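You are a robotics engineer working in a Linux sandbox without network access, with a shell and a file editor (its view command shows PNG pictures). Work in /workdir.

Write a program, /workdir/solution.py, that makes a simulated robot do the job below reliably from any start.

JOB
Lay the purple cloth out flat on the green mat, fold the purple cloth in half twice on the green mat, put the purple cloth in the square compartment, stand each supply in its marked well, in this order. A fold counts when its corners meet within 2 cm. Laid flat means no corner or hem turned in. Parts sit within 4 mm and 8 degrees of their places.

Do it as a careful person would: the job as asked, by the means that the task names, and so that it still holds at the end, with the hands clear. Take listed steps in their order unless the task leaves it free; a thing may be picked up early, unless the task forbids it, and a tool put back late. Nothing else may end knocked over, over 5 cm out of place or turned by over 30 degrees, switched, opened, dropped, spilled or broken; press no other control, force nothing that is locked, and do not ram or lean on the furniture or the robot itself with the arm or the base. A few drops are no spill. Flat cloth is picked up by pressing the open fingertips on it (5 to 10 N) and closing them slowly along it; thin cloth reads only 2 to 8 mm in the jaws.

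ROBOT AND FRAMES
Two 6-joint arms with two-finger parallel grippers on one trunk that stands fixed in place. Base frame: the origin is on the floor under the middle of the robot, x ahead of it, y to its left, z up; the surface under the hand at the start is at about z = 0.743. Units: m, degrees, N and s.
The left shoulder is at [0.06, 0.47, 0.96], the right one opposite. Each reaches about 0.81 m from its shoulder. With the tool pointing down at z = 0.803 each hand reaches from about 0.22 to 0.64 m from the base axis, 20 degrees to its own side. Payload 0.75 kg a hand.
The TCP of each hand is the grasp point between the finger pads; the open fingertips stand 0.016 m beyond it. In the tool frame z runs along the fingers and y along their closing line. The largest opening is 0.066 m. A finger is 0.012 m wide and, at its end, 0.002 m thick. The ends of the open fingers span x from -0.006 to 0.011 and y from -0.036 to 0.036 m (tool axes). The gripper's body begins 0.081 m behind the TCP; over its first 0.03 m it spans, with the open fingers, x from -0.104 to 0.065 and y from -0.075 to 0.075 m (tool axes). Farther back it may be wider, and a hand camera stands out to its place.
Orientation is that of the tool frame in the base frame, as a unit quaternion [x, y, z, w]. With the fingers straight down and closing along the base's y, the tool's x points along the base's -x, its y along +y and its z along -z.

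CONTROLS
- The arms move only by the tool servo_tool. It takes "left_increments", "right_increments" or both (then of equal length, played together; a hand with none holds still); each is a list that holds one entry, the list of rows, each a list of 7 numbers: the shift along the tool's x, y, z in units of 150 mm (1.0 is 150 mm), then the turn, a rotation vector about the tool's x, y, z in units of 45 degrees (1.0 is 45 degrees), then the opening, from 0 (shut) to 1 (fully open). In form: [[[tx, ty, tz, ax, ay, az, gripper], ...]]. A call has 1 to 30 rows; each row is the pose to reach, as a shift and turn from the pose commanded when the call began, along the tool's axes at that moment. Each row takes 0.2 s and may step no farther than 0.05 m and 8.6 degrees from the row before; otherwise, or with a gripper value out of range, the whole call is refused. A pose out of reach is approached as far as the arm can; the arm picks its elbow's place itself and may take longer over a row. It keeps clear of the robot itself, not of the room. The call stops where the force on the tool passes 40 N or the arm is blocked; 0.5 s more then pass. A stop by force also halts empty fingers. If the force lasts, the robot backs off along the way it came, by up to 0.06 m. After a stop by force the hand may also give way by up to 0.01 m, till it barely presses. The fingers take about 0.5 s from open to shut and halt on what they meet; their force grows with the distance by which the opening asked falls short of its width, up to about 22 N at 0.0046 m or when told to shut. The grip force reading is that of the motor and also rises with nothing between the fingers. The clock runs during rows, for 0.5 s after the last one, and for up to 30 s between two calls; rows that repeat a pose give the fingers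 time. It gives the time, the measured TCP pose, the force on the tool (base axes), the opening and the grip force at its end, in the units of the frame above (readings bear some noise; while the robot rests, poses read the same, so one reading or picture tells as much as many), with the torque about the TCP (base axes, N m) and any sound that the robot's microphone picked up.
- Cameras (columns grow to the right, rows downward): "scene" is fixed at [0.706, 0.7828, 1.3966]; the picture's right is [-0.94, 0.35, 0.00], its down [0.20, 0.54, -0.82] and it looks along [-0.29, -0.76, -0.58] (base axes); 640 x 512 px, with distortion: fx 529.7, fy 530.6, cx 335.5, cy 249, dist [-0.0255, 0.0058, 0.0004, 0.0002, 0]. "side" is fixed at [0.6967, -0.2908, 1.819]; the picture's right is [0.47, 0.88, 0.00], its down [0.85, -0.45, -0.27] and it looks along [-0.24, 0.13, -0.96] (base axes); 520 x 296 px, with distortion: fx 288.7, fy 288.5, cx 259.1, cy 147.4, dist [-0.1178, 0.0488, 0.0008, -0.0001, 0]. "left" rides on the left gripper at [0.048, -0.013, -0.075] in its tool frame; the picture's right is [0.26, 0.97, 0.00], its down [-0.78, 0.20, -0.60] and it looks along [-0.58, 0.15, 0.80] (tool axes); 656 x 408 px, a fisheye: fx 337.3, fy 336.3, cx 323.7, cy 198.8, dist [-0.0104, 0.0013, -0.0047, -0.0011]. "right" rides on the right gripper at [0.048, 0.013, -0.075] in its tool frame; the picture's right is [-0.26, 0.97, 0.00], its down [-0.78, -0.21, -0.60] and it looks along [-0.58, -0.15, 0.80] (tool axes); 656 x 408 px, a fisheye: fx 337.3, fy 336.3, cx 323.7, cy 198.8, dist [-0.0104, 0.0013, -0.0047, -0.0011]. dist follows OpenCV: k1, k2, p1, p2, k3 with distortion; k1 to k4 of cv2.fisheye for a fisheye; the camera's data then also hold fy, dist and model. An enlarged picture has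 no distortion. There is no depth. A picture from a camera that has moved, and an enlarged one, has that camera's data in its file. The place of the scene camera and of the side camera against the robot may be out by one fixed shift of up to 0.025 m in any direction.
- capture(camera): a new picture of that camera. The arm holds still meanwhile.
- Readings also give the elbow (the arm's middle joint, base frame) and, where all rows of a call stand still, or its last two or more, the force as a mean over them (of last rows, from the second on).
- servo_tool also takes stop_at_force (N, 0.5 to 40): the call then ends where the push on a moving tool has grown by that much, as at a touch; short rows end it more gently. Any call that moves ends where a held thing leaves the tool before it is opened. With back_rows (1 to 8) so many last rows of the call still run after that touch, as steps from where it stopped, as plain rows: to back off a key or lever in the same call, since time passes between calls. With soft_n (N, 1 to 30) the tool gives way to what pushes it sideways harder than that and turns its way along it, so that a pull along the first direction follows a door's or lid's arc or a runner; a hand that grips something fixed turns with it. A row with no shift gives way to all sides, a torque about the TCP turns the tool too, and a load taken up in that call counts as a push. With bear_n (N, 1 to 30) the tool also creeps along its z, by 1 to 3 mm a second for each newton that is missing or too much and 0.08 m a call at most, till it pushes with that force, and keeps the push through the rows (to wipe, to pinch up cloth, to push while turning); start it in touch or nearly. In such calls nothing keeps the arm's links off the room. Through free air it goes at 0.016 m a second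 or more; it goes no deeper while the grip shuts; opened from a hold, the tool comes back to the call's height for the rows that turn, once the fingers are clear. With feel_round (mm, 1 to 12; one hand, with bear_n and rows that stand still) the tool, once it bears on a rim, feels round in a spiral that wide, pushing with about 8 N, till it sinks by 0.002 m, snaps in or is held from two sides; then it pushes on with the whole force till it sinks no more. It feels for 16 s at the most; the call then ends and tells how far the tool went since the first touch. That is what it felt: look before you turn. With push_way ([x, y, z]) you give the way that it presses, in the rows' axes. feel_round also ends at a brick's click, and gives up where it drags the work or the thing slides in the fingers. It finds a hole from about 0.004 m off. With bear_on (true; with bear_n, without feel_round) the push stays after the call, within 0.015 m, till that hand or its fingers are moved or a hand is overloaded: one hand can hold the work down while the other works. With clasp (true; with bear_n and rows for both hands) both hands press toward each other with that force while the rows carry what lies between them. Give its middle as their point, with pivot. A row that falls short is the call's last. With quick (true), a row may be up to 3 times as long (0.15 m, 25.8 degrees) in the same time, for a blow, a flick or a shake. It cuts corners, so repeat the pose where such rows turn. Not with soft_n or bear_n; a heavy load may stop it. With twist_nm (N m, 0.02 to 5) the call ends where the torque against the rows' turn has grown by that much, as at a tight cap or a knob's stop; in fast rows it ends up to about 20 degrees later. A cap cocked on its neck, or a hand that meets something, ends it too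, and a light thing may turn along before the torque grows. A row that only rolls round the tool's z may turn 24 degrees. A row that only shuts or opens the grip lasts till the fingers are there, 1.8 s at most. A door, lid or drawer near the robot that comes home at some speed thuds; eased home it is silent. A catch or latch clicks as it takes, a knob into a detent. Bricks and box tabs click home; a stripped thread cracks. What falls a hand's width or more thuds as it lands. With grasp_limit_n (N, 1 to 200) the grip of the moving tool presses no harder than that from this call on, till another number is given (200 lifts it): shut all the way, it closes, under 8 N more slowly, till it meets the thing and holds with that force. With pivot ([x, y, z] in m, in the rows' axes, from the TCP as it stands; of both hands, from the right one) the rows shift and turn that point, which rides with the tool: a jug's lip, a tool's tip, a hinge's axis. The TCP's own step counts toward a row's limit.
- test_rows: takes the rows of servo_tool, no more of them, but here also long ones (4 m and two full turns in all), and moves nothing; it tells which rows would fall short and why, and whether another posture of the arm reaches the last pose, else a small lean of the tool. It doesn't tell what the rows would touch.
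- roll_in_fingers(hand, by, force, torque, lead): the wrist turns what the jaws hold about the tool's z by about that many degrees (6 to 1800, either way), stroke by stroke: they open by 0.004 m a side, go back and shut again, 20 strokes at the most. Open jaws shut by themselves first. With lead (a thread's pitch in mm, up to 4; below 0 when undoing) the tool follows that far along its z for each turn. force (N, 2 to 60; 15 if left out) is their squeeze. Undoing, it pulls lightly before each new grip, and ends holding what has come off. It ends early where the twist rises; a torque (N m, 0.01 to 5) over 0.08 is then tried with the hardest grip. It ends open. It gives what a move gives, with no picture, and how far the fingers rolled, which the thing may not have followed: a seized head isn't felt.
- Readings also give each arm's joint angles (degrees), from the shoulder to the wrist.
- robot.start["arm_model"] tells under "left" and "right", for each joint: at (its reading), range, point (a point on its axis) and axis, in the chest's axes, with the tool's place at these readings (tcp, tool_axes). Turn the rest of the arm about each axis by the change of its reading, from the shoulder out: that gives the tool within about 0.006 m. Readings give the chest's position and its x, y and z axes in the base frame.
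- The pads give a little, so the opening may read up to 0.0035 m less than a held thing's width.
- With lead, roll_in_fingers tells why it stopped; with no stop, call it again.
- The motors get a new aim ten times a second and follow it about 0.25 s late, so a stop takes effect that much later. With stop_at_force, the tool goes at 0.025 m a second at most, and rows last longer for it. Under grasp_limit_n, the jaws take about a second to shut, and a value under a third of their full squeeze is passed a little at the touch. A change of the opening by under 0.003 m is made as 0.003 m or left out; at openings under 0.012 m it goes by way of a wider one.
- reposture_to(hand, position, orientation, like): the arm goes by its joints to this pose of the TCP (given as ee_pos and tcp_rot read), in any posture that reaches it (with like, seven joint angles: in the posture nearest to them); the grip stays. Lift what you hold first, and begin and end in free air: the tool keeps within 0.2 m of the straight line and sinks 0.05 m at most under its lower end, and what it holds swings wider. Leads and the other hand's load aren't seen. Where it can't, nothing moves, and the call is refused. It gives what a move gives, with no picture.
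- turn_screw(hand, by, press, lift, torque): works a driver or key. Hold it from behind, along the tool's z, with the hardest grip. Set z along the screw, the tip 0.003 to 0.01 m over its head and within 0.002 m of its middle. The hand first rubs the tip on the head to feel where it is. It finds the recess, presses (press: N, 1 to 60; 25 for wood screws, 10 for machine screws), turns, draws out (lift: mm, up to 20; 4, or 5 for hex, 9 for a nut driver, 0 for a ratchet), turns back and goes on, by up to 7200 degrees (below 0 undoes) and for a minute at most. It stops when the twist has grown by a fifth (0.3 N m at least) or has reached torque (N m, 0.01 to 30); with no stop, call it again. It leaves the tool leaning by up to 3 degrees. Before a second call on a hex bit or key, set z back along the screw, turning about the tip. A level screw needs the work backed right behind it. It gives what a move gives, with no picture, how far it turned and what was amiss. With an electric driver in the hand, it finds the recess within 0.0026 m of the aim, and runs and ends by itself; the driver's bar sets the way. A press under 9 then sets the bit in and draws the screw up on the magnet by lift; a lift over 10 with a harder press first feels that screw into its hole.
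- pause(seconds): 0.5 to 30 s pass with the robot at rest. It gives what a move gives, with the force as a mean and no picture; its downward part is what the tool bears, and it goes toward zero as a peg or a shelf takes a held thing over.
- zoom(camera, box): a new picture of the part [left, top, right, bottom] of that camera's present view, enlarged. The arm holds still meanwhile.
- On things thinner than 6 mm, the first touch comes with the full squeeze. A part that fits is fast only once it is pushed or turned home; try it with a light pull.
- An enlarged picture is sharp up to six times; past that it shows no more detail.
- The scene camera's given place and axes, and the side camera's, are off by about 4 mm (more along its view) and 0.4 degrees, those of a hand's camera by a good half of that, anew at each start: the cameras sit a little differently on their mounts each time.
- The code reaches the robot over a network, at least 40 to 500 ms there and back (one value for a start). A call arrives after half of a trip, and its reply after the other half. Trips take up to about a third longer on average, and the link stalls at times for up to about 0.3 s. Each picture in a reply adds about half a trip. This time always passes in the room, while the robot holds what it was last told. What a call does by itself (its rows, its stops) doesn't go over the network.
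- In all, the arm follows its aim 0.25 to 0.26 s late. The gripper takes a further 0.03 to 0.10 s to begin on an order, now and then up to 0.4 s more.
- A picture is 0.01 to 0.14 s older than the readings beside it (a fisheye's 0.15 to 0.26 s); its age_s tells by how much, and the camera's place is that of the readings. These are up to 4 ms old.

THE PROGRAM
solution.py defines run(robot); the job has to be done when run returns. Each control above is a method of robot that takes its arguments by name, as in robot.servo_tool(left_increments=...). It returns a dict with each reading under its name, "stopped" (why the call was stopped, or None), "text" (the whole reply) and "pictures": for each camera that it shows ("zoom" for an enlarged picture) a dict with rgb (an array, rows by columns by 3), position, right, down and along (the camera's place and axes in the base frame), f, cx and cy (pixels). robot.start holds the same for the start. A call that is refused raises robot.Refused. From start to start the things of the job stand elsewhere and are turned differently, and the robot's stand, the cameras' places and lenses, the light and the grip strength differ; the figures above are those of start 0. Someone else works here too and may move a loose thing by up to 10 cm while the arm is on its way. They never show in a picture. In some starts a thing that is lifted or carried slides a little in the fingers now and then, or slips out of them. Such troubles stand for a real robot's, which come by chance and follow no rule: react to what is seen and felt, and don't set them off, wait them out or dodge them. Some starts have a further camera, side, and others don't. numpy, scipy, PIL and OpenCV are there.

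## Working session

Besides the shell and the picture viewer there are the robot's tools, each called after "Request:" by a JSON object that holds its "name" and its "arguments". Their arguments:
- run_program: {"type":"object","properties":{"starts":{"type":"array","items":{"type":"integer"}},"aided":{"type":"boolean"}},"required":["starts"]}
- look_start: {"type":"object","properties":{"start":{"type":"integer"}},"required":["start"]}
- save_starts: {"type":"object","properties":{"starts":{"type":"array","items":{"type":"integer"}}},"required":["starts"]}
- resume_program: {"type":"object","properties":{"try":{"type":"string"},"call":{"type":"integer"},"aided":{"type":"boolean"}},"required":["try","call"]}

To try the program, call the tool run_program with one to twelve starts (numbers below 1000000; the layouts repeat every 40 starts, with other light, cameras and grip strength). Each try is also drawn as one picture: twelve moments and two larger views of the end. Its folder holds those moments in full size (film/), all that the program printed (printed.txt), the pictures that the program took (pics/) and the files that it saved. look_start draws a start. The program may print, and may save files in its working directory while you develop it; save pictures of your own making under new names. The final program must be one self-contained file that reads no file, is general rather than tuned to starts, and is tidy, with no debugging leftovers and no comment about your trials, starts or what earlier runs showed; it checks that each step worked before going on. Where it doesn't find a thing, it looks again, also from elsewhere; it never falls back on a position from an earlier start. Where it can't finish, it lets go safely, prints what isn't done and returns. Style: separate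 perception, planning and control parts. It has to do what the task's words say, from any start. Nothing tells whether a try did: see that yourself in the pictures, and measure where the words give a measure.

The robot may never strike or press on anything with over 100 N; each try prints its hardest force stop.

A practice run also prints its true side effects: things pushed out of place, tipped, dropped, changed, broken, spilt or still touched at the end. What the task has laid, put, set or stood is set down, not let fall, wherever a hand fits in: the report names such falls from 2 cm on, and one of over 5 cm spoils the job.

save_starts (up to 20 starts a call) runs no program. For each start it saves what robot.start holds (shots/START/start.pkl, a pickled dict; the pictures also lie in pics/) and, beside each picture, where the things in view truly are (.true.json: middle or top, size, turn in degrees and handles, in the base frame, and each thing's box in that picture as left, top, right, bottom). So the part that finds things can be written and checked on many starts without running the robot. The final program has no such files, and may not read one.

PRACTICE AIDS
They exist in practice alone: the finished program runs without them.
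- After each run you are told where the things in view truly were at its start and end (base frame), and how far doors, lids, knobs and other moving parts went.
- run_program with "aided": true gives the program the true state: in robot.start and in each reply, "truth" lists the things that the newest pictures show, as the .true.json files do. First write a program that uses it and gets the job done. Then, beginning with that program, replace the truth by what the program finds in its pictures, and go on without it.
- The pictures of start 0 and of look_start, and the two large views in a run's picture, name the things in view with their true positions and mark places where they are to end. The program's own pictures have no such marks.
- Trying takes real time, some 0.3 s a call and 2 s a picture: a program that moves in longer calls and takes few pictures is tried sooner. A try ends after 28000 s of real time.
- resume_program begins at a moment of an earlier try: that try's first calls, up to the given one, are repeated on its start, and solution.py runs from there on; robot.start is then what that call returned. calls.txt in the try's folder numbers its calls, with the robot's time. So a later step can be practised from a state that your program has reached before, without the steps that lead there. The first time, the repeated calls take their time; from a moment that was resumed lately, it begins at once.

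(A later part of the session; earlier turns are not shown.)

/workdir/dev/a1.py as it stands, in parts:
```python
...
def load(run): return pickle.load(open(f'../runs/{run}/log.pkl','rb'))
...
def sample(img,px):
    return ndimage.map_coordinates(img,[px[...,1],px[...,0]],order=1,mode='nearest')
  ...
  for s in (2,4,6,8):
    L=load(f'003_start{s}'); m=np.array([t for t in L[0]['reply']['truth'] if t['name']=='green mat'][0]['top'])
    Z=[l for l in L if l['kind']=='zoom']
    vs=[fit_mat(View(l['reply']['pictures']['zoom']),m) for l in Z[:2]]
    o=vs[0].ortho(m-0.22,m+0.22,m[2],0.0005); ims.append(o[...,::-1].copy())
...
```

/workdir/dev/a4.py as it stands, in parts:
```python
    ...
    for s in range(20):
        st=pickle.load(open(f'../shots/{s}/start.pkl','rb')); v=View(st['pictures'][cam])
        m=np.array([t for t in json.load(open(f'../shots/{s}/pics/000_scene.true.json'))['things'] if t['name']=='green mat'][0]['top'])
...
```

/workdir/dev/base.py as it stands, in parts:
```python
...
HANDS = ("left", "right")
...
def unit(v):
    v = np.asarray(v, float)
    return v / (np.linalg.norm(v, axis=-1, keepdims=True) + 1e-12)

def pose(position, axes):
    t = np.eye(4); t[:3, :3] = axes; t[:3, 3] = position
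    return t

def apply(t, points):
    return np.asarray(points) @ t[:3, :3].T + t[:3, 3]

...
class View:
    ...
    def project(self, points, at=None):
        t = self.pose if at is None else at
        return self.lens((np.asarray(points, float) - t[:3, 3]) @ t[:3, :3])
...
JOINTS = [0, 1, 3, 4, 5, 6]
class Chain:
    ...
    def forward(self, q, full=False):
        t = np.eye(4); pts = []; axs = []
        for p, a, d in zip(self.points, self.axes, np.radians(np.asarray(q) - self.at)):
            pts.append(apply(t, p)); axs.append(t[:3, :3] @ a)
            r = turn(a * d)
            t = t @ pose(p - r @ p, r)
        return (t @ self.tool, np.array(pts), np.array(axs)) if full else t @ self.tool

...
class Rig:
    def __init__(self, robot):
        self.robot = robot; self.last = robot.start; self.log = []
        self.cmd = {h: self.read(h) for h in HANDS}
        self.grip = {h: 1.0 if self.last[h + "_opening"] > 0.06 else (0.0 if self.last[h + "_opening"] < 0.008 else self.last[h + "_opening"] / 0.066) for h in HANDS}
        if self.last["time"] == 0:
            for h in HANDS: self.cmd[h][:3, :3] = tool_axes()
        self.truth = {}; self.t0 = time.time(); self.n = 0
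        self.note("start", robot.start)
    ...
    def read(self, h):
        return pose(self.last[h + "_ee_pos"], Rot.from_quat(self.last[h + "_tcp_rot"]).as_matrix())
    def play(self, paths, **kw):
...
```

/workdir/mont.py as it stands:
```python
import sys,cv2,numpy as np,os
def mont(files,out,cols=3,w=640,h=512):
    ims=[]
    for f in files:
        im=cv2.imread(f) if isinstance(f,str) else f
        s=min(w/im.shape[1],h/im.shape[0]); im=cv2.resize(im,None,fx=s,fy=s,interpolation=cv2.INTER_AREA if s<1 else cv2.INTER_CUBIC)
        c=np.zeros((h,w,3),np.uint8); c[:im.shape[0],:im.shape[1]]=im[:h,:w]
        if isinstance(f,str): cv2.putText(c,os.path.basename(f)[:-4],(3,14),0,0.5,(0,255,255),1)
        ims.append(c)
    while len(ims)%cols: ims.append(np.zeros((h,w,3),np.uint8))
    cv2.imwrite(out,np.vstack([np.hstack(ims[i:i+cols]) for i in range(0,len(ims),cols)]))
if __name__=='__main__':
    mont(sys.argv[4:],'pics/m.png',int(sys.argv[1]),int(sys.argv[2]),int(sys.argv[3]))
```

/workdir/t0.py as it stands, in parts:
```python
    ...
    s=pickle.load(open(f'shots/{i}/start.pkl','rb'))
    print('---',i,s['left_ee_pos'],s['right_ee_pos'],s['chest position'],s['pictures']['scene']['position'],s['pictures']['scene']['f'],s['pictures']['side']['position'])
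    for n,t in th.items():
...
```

View /workdir/pics/m.png

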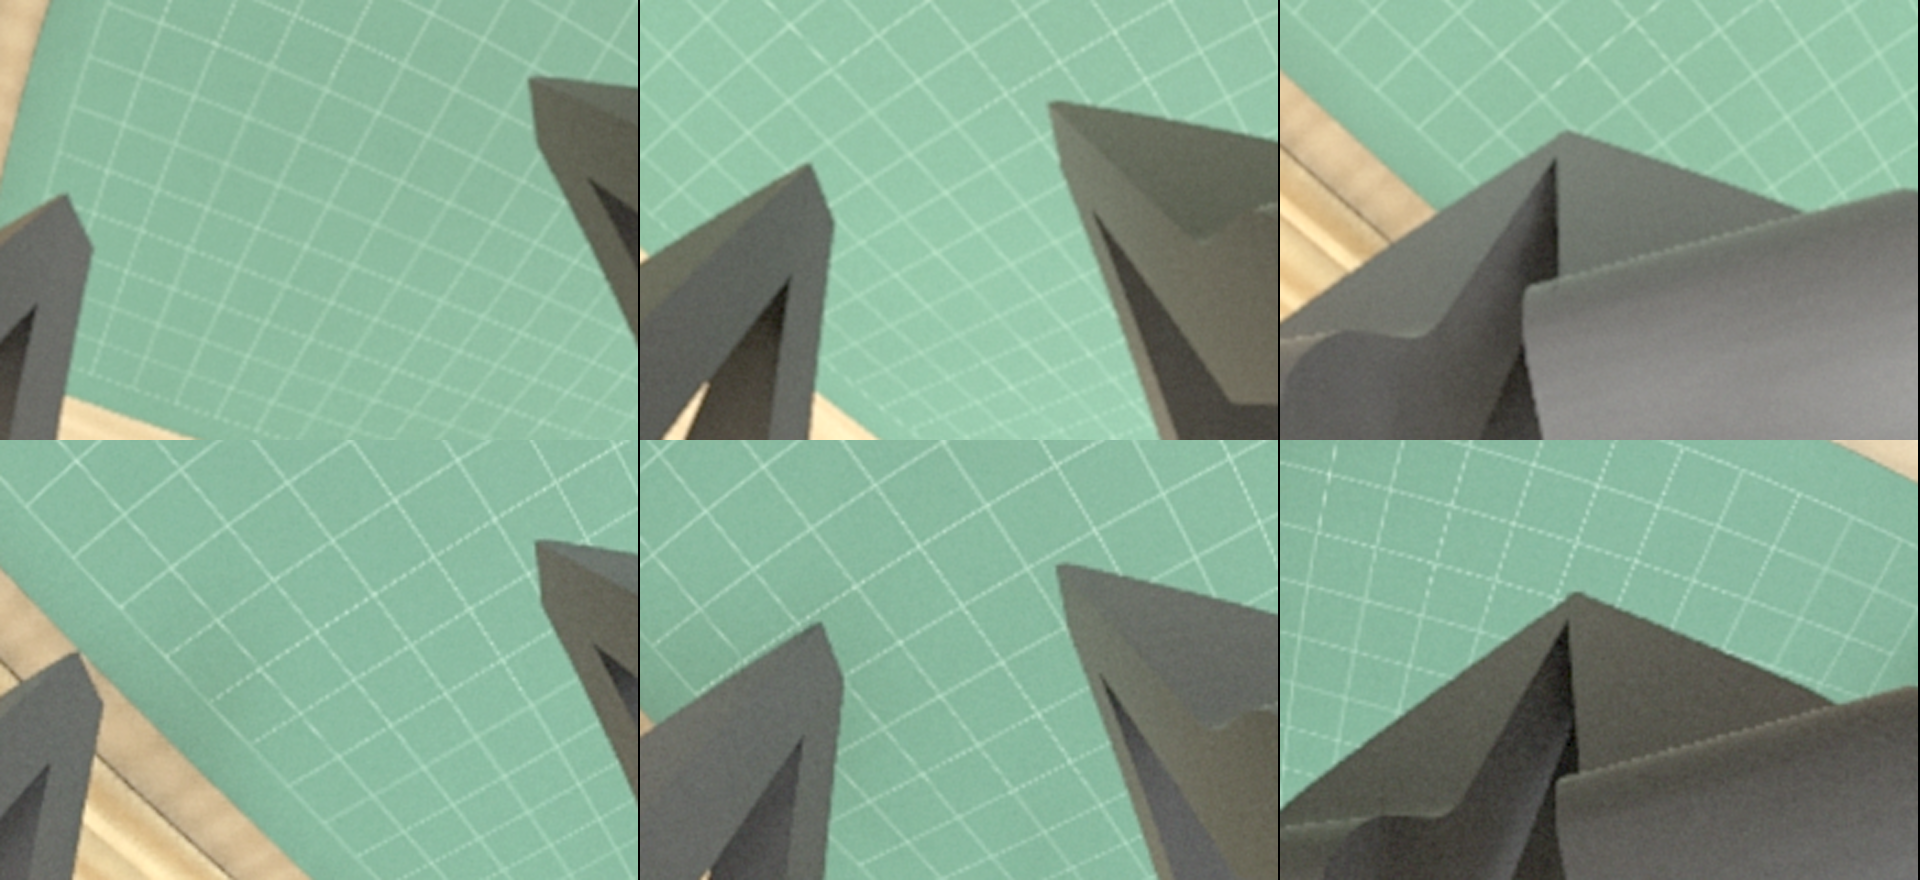

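```bash
cd /workdir/dev; cat > a5.py <<'E'
from a1 import *
np.set_printoptions(suppress=True,linewidth=200,precision=2)
obs=[]
def add(key,pic,last,h):
    v=View(pic); t=pose(last[h+'_ee_pos'],Rot.from_quat(last[h+'_tcp_rot']).as_matrix()); v.pose=np.linalg.inv(t)@v.pose
    v.g=cv2.GaussianBlur(v.rgb[...,1].astype(np.float32),(0,0),0.7)
    obs.append((key,v,last[h+'_opening']))
for s in range(20):
    st=pickle.load(open(f'../shots/{s}/start.pkl','rb'))
    for h in HANDS: add((s,h),st['pictures'][h],st,h)
for s in (2,4,6,8):
    for l in load(f'003_start{s}')[:104]:
        if l['kind']=='capture' and l['cam'] in HANDS and l['last'][l['cam']+'_opening']>0.01: add((s,l['cam']),l['reply']['pictures'][l['cam']],l['last'],l['cam'])
for h in HANDS:
    P=np.array([v.pose for k,v,o in obs if k[1]==h]); print(P.mean(0).round(4).tolist(),P.std(0).max())
keys=sorted({k for k,_,_ in obs})
def edges(g,op,sg):
    xn,xf,z,th,sl,kn,kf,yi=g
    B=np.array([xn,th,z]);A=B+np.array([kn,sl,-1])*0.018;C=np.array([xn,0,z]);D=np.array([xf,0,z]);E=D+np.array([kf,yi,-1])*0.035
    out=[]
    for a,b,n in ((A,B,10),(C,D,6),(D,E,10)):
        t=np.linspace(0.15,0.85,n)[:,None]; p=a+(b-a)*t
        out.append(np.stack([p,p+unit(b-a)*0.001],1))
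    return (np.vstack(out)+[0,op/2,0])*[1,sg,1]
g=np.array([0.006,-0.006,0.016,0.002,0.6,0.1,-0.05,0]); sh={k:np.zeros(3) for k in keys}
for it,rg in enumerate((14,10,6,4,3,3)):
    M=[]
    for k,v,op in obs:
        for sg in (-1,1):
            px=v.project(edges(g,op,sg)-sh[k]); d=unit(px[:,1]-px[:,0]); n=np.stack([-d[:,1],d[:,0]],-1)*sg
            s=np.arange(-rg,rg+.01,0.25); pr=np.gradient(sample(v.g,px[:,0,None]+s[None,:,None]*n[:,None]),axis=1); pr=ndimage.gaussian_filter1d(pr,2,axis=1)
            j=pr.argmax(1); M.append((k,v,op,sg,px[:,0]+n*s[j][:,None],n,pr.max(1)>2))
    def res(x):
        S=x[8:].reshape(-1,3)
        return np.concatenate([((v.project(edges(x[:8],op,sg)[:,0]-S[keys.index(k)])-q)*n).sum(1)*ok for k,v,op,sg,q,n,ok in M]+[S.mean(0)*1e5,S.ravel()*100])
    r=optimize.least_squares(res,np.concatenate([g]+[sh[k] for k in keys]),loss='soft_l1',f_scale=0.4,x_scale='jac',max_nfev=6)
    g=r.x[:8]; sh=dict(zip(keys,r.x[8:].reshape(-1,3))); print(g*1000,np.median(abs(r.fun)))
S=np.array(list(sh.values()))*1000; print(S.std(0),abs(S).max(0))
for k in keys:
    if k[0] in (2,4,6,8): print(k,sh[k]*1000)
D=pickle.load(open('cal.pkl','rb'))
for d in D:
    if d['i'] in (113,116):
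        t=d['true']@np.linalg.inv(d['told'])@pose(d['last']['right_ee_pos'],Rot.from_quat(d['last']['right_tcp_rot']).as_matrix())
        print(d['s'],[round(apply(t,np.array([x,y,g[2]])-sh[d['s'],'right'])[2],4) for x in g[:2] for y in (-.02,.02)])
E
time python3 a5.py
```

```text
[[0.2561, -0.7757, -0.5768, 0.0478], [0.9666, 0.2055, 0.1529, -0.0127], [-0.0001, -0.5968, 0.8024, -0.0751], [0.0, 0.0, 0.0, 1.0]] 0.0010242828981370307
[[-0.256, -0.7755, -0.5771, 0.0478], [0.9667, -0.2052, -0.1529, 0.0128], [0.0002, -0.597, 0.8022, -0.0743], [0.0, 0.0, 0.0, 1.0]] 0.0012276442568449806
[  6.59  -5.64  16.08   3.54 784.59 172.27 -45.69  11.1 ] 1.7667727546915923
[  6.59  -5.63  16.1    3.56 785.65 172.64 -45.59  11.33] 1.9403647092143426
[  6.72  -5.28  16.42   3.66 710.27 163.53 -62.51  18.61] 1.2106581131849035
[  6.72  -5.28  16.42   3.66 710.27 163.53 -62.51  18.61] 1.2499999999988465
[  6.72  -5.28  16.42   3.66 710.27 163.53 -62.51  18.61] 0.9999999999993139
[  6.72  -5.28  16.42   3.66 710.27 163.53 -62.51  18.61] 0.9999999999993139
[1.42 1.25 5.95] [ 4.8   3.03 36.93]
(2, 'left') [ 1.4  -0.72 -0.23]
(2, 'right') [-3.48  0.36  0.1 ]
(4, 'left') [-0.91  0.17 -0.92]
(4, 'right') [-0.49  0.74  0.43]
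(6, 'left') [-0.17  0.43 -0.49]
(6, 'right') [ 0.86  0.36 -0.5 ]
(8, 'left') [-2.2   0.27 -0.87]
(8, 'right') [-0.14 -2.36 -0.2 ]
2 [np.float64(0.745), np.float64(0.7442), np.float64(0.7448), np.float64(0.744)]
2 [np.float64(0.7445), np.float64(0.7439), np.float64(0.7444), np.float64(0.7437)]
4 [np.float64(0.7444), np.float64(0.7452), np.float64(0.7442), np.float64(0.7451)]
4 [np.float64(0.7441), np.float64(0.7452), np.float64(0.744), np.float64(0.745)]
6 [np.float64(0.7483), np.float64(0.7478), np.float64(0.7483), np.float64(0.7477)]
6 [np.float64(0.7479), np.float64(0.7476), np.float64(0.7479), np.float64(0.7475)]
8 [np.float64(0.7462), np.float64(0.7447), np.float64(0.746), np.float64(0.7445)]
8 [np.float64(0.7459), np.float64(0.7445), np.float64(0.7456), np.float64(0.7443)]
real	0m32.837s
user	0m35.520s
sys	0m0.344s
```

```bash
cd /workdir/dev; python3 - <<'E'
s=open('a5.py').read()
s=s.replace("""    r=optimize.least_squares(res,np.concatenate([g]+[sh[k] for k in keys]),loss='soft_l1',f_scale=0.4,x_scale='jac',max_nfev=6)
    g=r.x[:8]; sh=dict(zip(keys,r.x[8:].reshape(-1,3))); print(g*1000,np.median(abs(r.fun)))""",
"""    x=np.concatenate([g]+[sh[k] for k in keys]); r0=res(x); J=np.stack([(res(x+e*1e-5)-r0)/1e-5 for e in np.eye(len(x))],1); dx=0*x
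    for _ in range(20):
        r=r0+J@dx; w=1/(1+(r/(rg/6))**2); w[-3-3*len(keys):]=1; dx=-np.linalg.solve(J.T@(J*w[:,None]),J.T@(w*r0))
    x=x+dx; g=x[:8]; sh=dict(zip(keys,x[8:].reshape(-1,3))); print(g*1000,np.median(abs(r)))""").replace("(14,10,6,4,3,3)","(14,14,10,6,4,3,3)")
s+="""
ims=[]
for k,v,op in obs[40::17]:
    im=cv2.resize(np.clip((v.rgb[...,::-1]/255)**0.6*300,0,255).astype(np.uint8),None,fx=2,fy=2)
    for sg in (-1,1):
        for p in v.project(edges(g,op,sg)[:,0]-sh[k]): cv2.circle(im,(int(p[0]*2+1),int(p[1]*2+1)),1,(0,0,255),-1)
    ims.append(im[120:560,330:970])
mont(ims,'../pics/m.png',3,640,440)
"""
open('a5.py','w').write(s)
E
time python3 a5.py
```

```text
[[0.2561, -0.7757, -0.5768, 0.0478], [0.9666, 0.2055, 0.1529, -0.0127], [-0.0001, -0.5968, 0.8024, -0.0751], [0.0, 0.0, 0.0, 1.0]] 0.0010242828981370307
[[-0.256, -0.7755, -0.5771, 0.0478], [0.9667, -0.2052, -0.1529, 0.0128], [0.0002, -0.597, 0.8022, -0.0743], [0.0, 0.0, 0.0, 1.0]] 0.0012276442568449806
[   7.99   -2.57   17.18    2.13  442.64  206.2  -305.05   83.81] 0.50384159124809
[   7.61   -2.09   18.16    2.66  423.29  204.99 -355.52   98.26] 0.4431031616654406
[   7.59   -2.09   18.27    2.64  425.78  204.59 -356.12   98.04] 0.47804083314869567
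[   7.55   -2.1    18.32    2.74  425.67  204.43 -355.94   97.97] 0.46148624382367104
[   7.49   -2.11   18.33    2.92  419.04  206.65 -355.86   97.94] 0.447770814659469
[   7.46   -2.1    18.32    3.03  420.64  205.73 -355.8    97.94] 0.4277170848504427
[   7.47   -2.11   18.32    3.01  422.27  204.87 -355.75   97.98] 0.46818145255879307
[2.34 2.03 6.07] [ 7.23  6.93 28.05]
(2, 'left') [ 2.07 -1.25 -0.32]
(2, 'right') [-3.2   0.8   1.06]
(4, 'left') [-0.63 -0.1   0.5 ]
(4, 'right') [-0.18  1.17  1.31]
(6, 'left') [0.26 0.14 0.35]
(6, 'right') [ 2.24  0.78 -2.85]
(8, 'left') [-2.17  0.15  0.82]
(8, 'right') [ 0.45 -2.2   0.36]
2 [np.float64(0.7441), np.float64(0.7433), np.float64(0.7439), np.float64(0.7432)]
2 [np.float64(0.7436), np.float64(0.7429), np.float64(0.7435), np.float64(0.7428)]
4 [np.float64(0.7433), np.float64(0.7442), np.float64(0.7432), np.float64(0.7441)]
4 [np.float64(0.7431), np.float64(0.7442), np.float64(0.743), np.float64(0.7441)]
6 [np.float64(0.7441), np.float64(0.7435), np.float64(0.744), np.float64(0.7434)]
6 [np.float64(0.7437), np.float64(0.7433), np.float64(0.7436), np.float64(0.7433)]
8 [np.float64(0.7449), np.float64(0.7434), np.float64(0.7447), np.float64(0.7432)]
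8 [np.float64(0.7446), np.float64(0.7432), np.float64(0.7444), np.float64(0.743)]
real	0m19.026s
user	0m20.195s
sys	0m0.212s
```

View /workdir/pics/m.png

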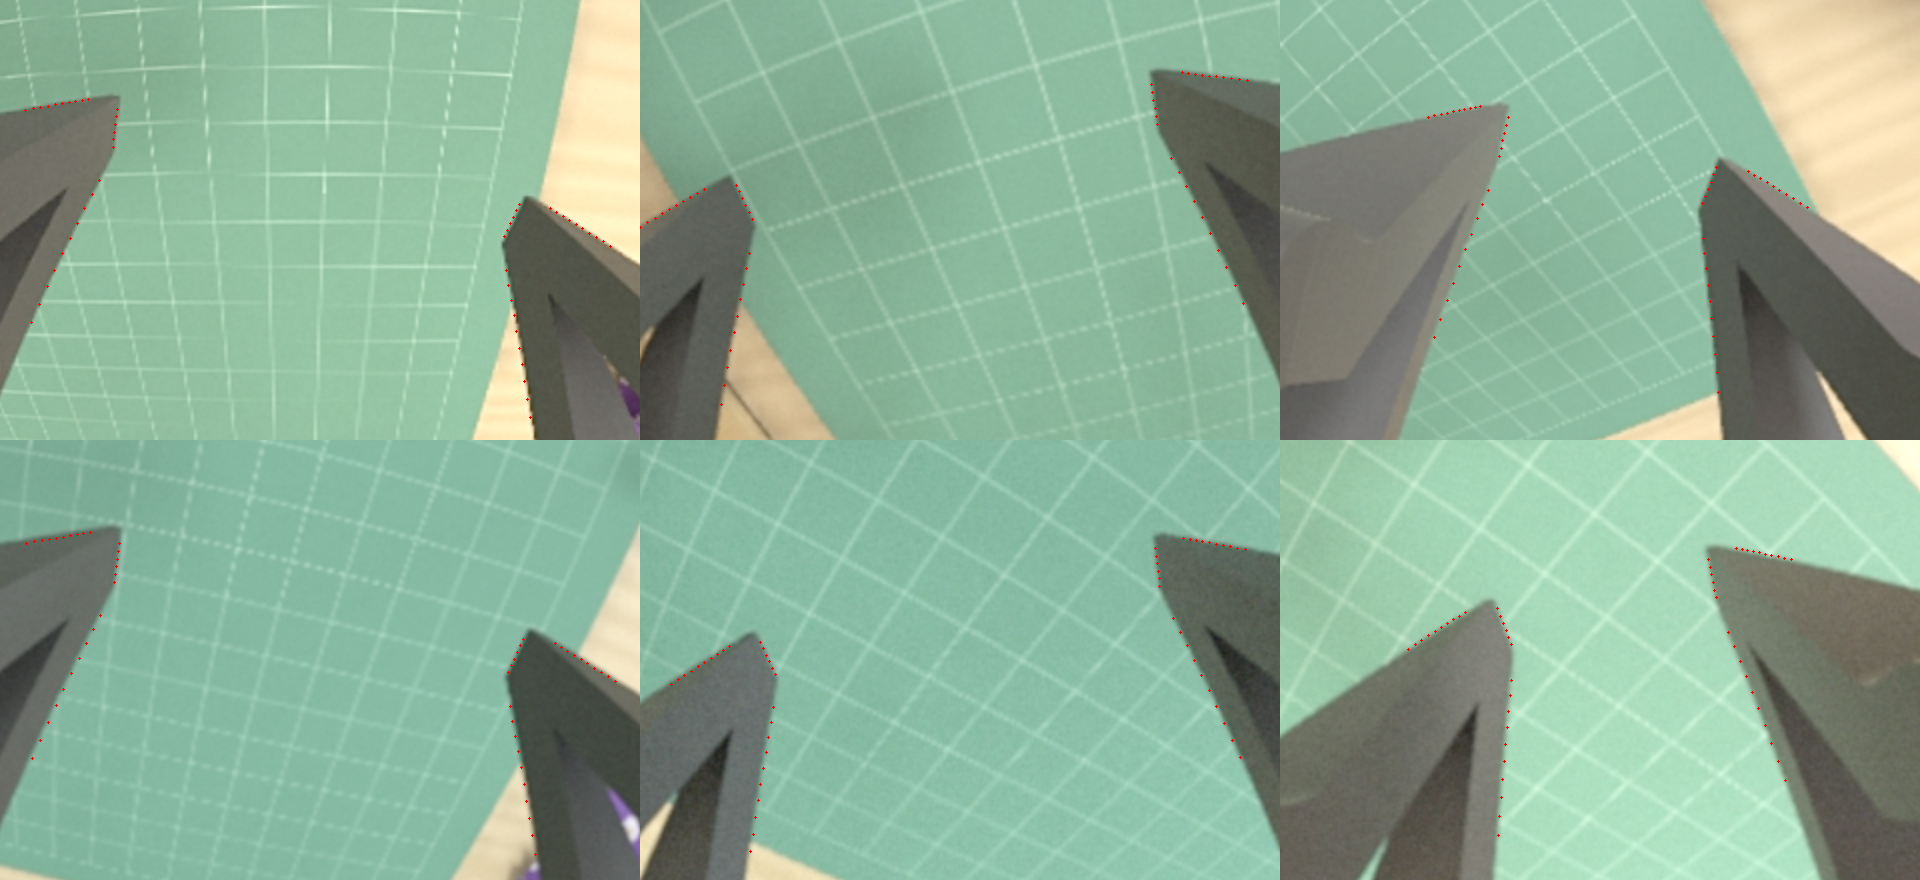

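```bash
cd /workdir/dev; python3 - <<'E'
s=open('a5.py').read()
s=s.replace("*0.035","*0.015").replace("g=np.array([0.006,-0.006,0.016,0.002,0.6,0.1,-0.05,0])","g=np.array([0.0078,-0.0018,0.017,0.002,0.42,0.2,-0.35,0.09])")
s=s.replace("[S.mean(0)*1e5,S.ravel()*100]","[[(x[3]-0.002)*1e5,0,0],S.ravel()*200]").replace("(14,14,10,6,4,3,3)","(16,10,6,4,3,3)").replace("pr.max(1)>2))","pr.max(1)>2.5))")
open('a5.py','w').write(s)
E
time python3 a5.py
```

```text
[[0.2561, -0.7757, -0.5768, 0.0478], [0.9666, 0.2055, 0.1529, -0.0127], [-0.0001, -0.5968, 0.8024, -0.0751], [0.0, 0.0, 0.0, 1.0]] 0.0010242828981370307
[[-0.256, -0.7755, -0.5771, 0.0478], [0.9667, -0.2052, -0.1529, 0.0128], [0.0002, -0.597, 0.8022, -0.0743], [0.0, 0.0, 0.0, 1.0]] 0.0012276442568449806
[   8.27   -1.62   17.02    2.    477.64  187.46 -346.2    93.07] 0.4310979427547519
[   8.23   -1.65   17.09    2.    484.13  186.39 -344.8    92.55] 0.4222907383955384
[   8.24   -1.64   17.06    2.    492.98  184.12 -344.51   92.59] 0.45020051681721707
[   8.24   -1.63   17.06    2.    504.    180.9  -344.8    92.06] 0.4345886961876875
[   8.24   -1.63   17.05    2.    514.    178.35 -345.47   92.61] 0.4172521092513783
[   8.24   -1.63   17.05    2.    510.81  179.18 -345.46   92.55] 0.43944420711046117
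[1.92 1.41 2.51] [4.89 3.09 7.05]
(2, 'left') [ 2.56 -1.23 -1.64]
(2, 'right') [-2.71  0.81 -0.21]
(4, 'left') [-0.16 -0.06 -0.77]
(4, 'right') [0.29 1.16 0.02]
(6, 'left') [ 0.71  0.14 -0.88]
(6, 'right') [ 2.72  0.78 -4.11]
(8, 'left') [-1.67  0.16 -0.47]
(8, 'right') [ 0.93 -2.2  -0.9 ]
2 [np.float64(0.7441), np.float64(0.7433), np.float64(0.7439), np.float64(0.7431)]
2 [np.float64(0.7436), np.float64(0.7429), np.float64(0.7435), np.float64(0.7428)]
4 [np.float64(0.7433), np.float64(0.7442), np.float64(0.7432), np.float64(0.7441)]
4 [np.float64(0.7431), np.float64(0.7441), np.float64(0.743), np.float64(0.744)]
6 [np.float64(0.7441), np.float64(0.7435), np.float64(0.744), np.float64(0.7434)]
6 [np.float64(0.7437), np.float64(0.7433), np.float64(0.7436), np.float64(0.7433)]
8 [np.float64(0.7449), np.float64(0.7434), np.float64(0.7447), np.float64(0.7432)]
8 [np.float64(0.7446), np.float64(0.7432), np.float64(0.7444), np.float64(0.743)]
real	0m16.253s
user	0m17.224s
sys	0m0.235s
```

```bash
cd /workdir/dev; cat > a6.py <<'E'
from a1 import *
np.set_printoptions(suppress=True,linewidth=220,precision=2)
rows=[]
for s in (2,4,6,8):
    L=load(f'003_start{s}')
    for h in HANDS:
        ch=Chain(L[0]['reply']['arm_model'][h],np.array([0,0,0.96])); R=[]
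        for i in range(2,104):
            l=L[i]
            if l['kind']=='servo' and abs(l['cmd'][h]-L[i-1]['cmd'][h]).max()>0 and L[i+1]['kind']=='pause':
                out=[]
                for r in (l['reply'],L[i+1]['reply']):
                    q=np.array(r[h+'_joint angles'])[JOINTS]; t,P,A=ch.forward(q,True); t=pose(r[h+'_ee_pos'],Rot.from_quat(r[h+'_tcp_rot']).as_matrix())
                    J=np.vstack([np.cross(A,t[:3,3]-P).T,A.T]); tw=lambda a,b: np.concatenate([a[:3,3]-b[:3,3],Rot.from_matrix(a[:3,:3]@b[:3,:3].T).as_rotvec()])
                    out.append(np.degrees(np.linalg.solve(J,tw(l['cmd'][h],t))))
                    out.append(J.T@np.concatenate([r.get(h+'_mean force',r[h+'_force']),r[h+'_ft_torque']]))
                out.append(np.degrees(np.linalg.solve(J,tw(l['cmd'][h],L[i-1]['cmd'][h])))); R.append(out)
        R=np.array(R)
        print(s,h)
        for k,nm in ((0,'lag'),(2,'lag later'),(1,'torque'),(3,'torque later')):
            o=[]
            for j in range(6):
                ok=abs(R[:,4,j])>3; X=np.stack([np.sign(R[ok,4,j]),np.ones(ok.sum())],1); b=np.linalg.lstsq(X,R[ok,k,j],rcond=None)[0]; o.append([*b,np.std(R[ok,k,j]-X@b)])
            if s in(2,8): print('  ',nm,*np.array(o))
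E
python3 a6.py
```

```text
2 left
   lag [0.16 0.02 0.11] [ 1.15 -0.89  0.32] [0.78 0.05 0.35] [0.35 0.16 0.24] [ 0.4  -0.67  0.3 ] [ 0.35 -0.05  0.24]
   lag later [0.13 0.01 0.1 ] [ 0.97 -0.93  0.35] [0.44 0.14 0.37] [0.23 0.13 0.15] [ 0.24 -0.68  0.29] [ 0.23 -0.01  0.21]
   torque [-0.03 -0.16  0.15] [0.49 0.33 0.3 ] [-2.21  0.18  0.32] [ 0.02 -0.08  0.12] [1.51 0.15 0.35] [-0.02 -0.01  0.02]
   torque later [-0.08  0.02  0.13] [0.51 0.41 0.24] [-2.22  0.29  0.27] [ 0.01 -0.03  0.07] [1.49 0.2  0.32] [-0.02 -0.    0.03]
2 right
   lag [ 0.21 -0.04  0.17] [ 1.07 -0.15  0.35] [ 0.56 -0.02  0.32] [ 0.3  -0.1   0.24] [ 0.28 -0.88  0.28] [0.45 0.21 0.22]
   lag later [ 0.14 -0.04  0.16] [ 0.9  -0.16  0.32] [0.26 0.02 0.28] [ 0.17 -0.12  0.2 ] [ 0.18 -0.88  0.23] [0.28 0.18 0.24]
   torque [-0.07  0.03  0.24] [0.22 0.32 0.25] [-1.8   0.25  0.29] [-0.1   0.06  0.1 ] [0.32 0.41 1.1 ] [0.   0.01 0.03]
   torque later [-0.09 -0.01  0.13] [0.14 0.3  0.32] [-1.83  0.13  0.22] [-0.03  0.04  0.04] [0.33 0.32 1.1 ] [-0.01  0.01  0.03]
4 left
4 right
6 left
6 right
8 left
   lag [0.2  0.02 0.1 ] [ 1.26 -1.11  0.47] [0.62 0.13 0.5 ] [0.2  0.39 0.13] [ 0.37 -0.73  0.32] [0.35 0.   0.19]
   lag later [0.15 0.01 0.11] [ 1.1  -1.12  0.44] [0.37 0.18 0.52] [0.13 0.42 0.14] [ 0.19 -0.73  0.36] [0.27 0.04 0.18]
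   torque [-0.11  0.09  0.26] [0.89 0.31 0.4 ] [-2.49 -0.08  0.43] [-0.07 -0.05  0.1 ] [0.38 0.13 1.73] [-0.01 -0.    0.02]
   torque later [-0.04  0.05  0.13] [0.65 0.4  0.24] [-2.29  0.02  0.53] [-0.07 -0.04  0.07] [0.44 0.18 1.65] [-0.02 -0.01  0.03]
8 right
   lag [ 0.17 -0.02  0.07] [ 1.05 -0.61  0.24] [0.5  0.57 0.34] [ 0.41 -0.42  0.14] [ 0.32 -1.22  0.27] [0.27 0.08 0.26]
   lag later [ 0.1  -0.01  0.07] [ 0.87 -0.64  0.23] [0.19 0.63 0.34] [ 0.23 -0.33  0.14] [ 0.23 -1.24  0.22] [0.17 0.04 0.24]
   torque [-0.01  0.03  0.25] [0.21 0.35 0.52] [-1.69  0.07  0.72] [0.   0.02 0.02] [0.74 0.35 1.06] [-0.01 -0.01  0.02]
   torque later [-0.05 -0.01  0.11] [0.28 0.37 0.28] [-1.85  0.14  0.29] [0.06 0.02 0.02] [0.67 0.45 1.12] [-0.01 -0.01  0.02]
```

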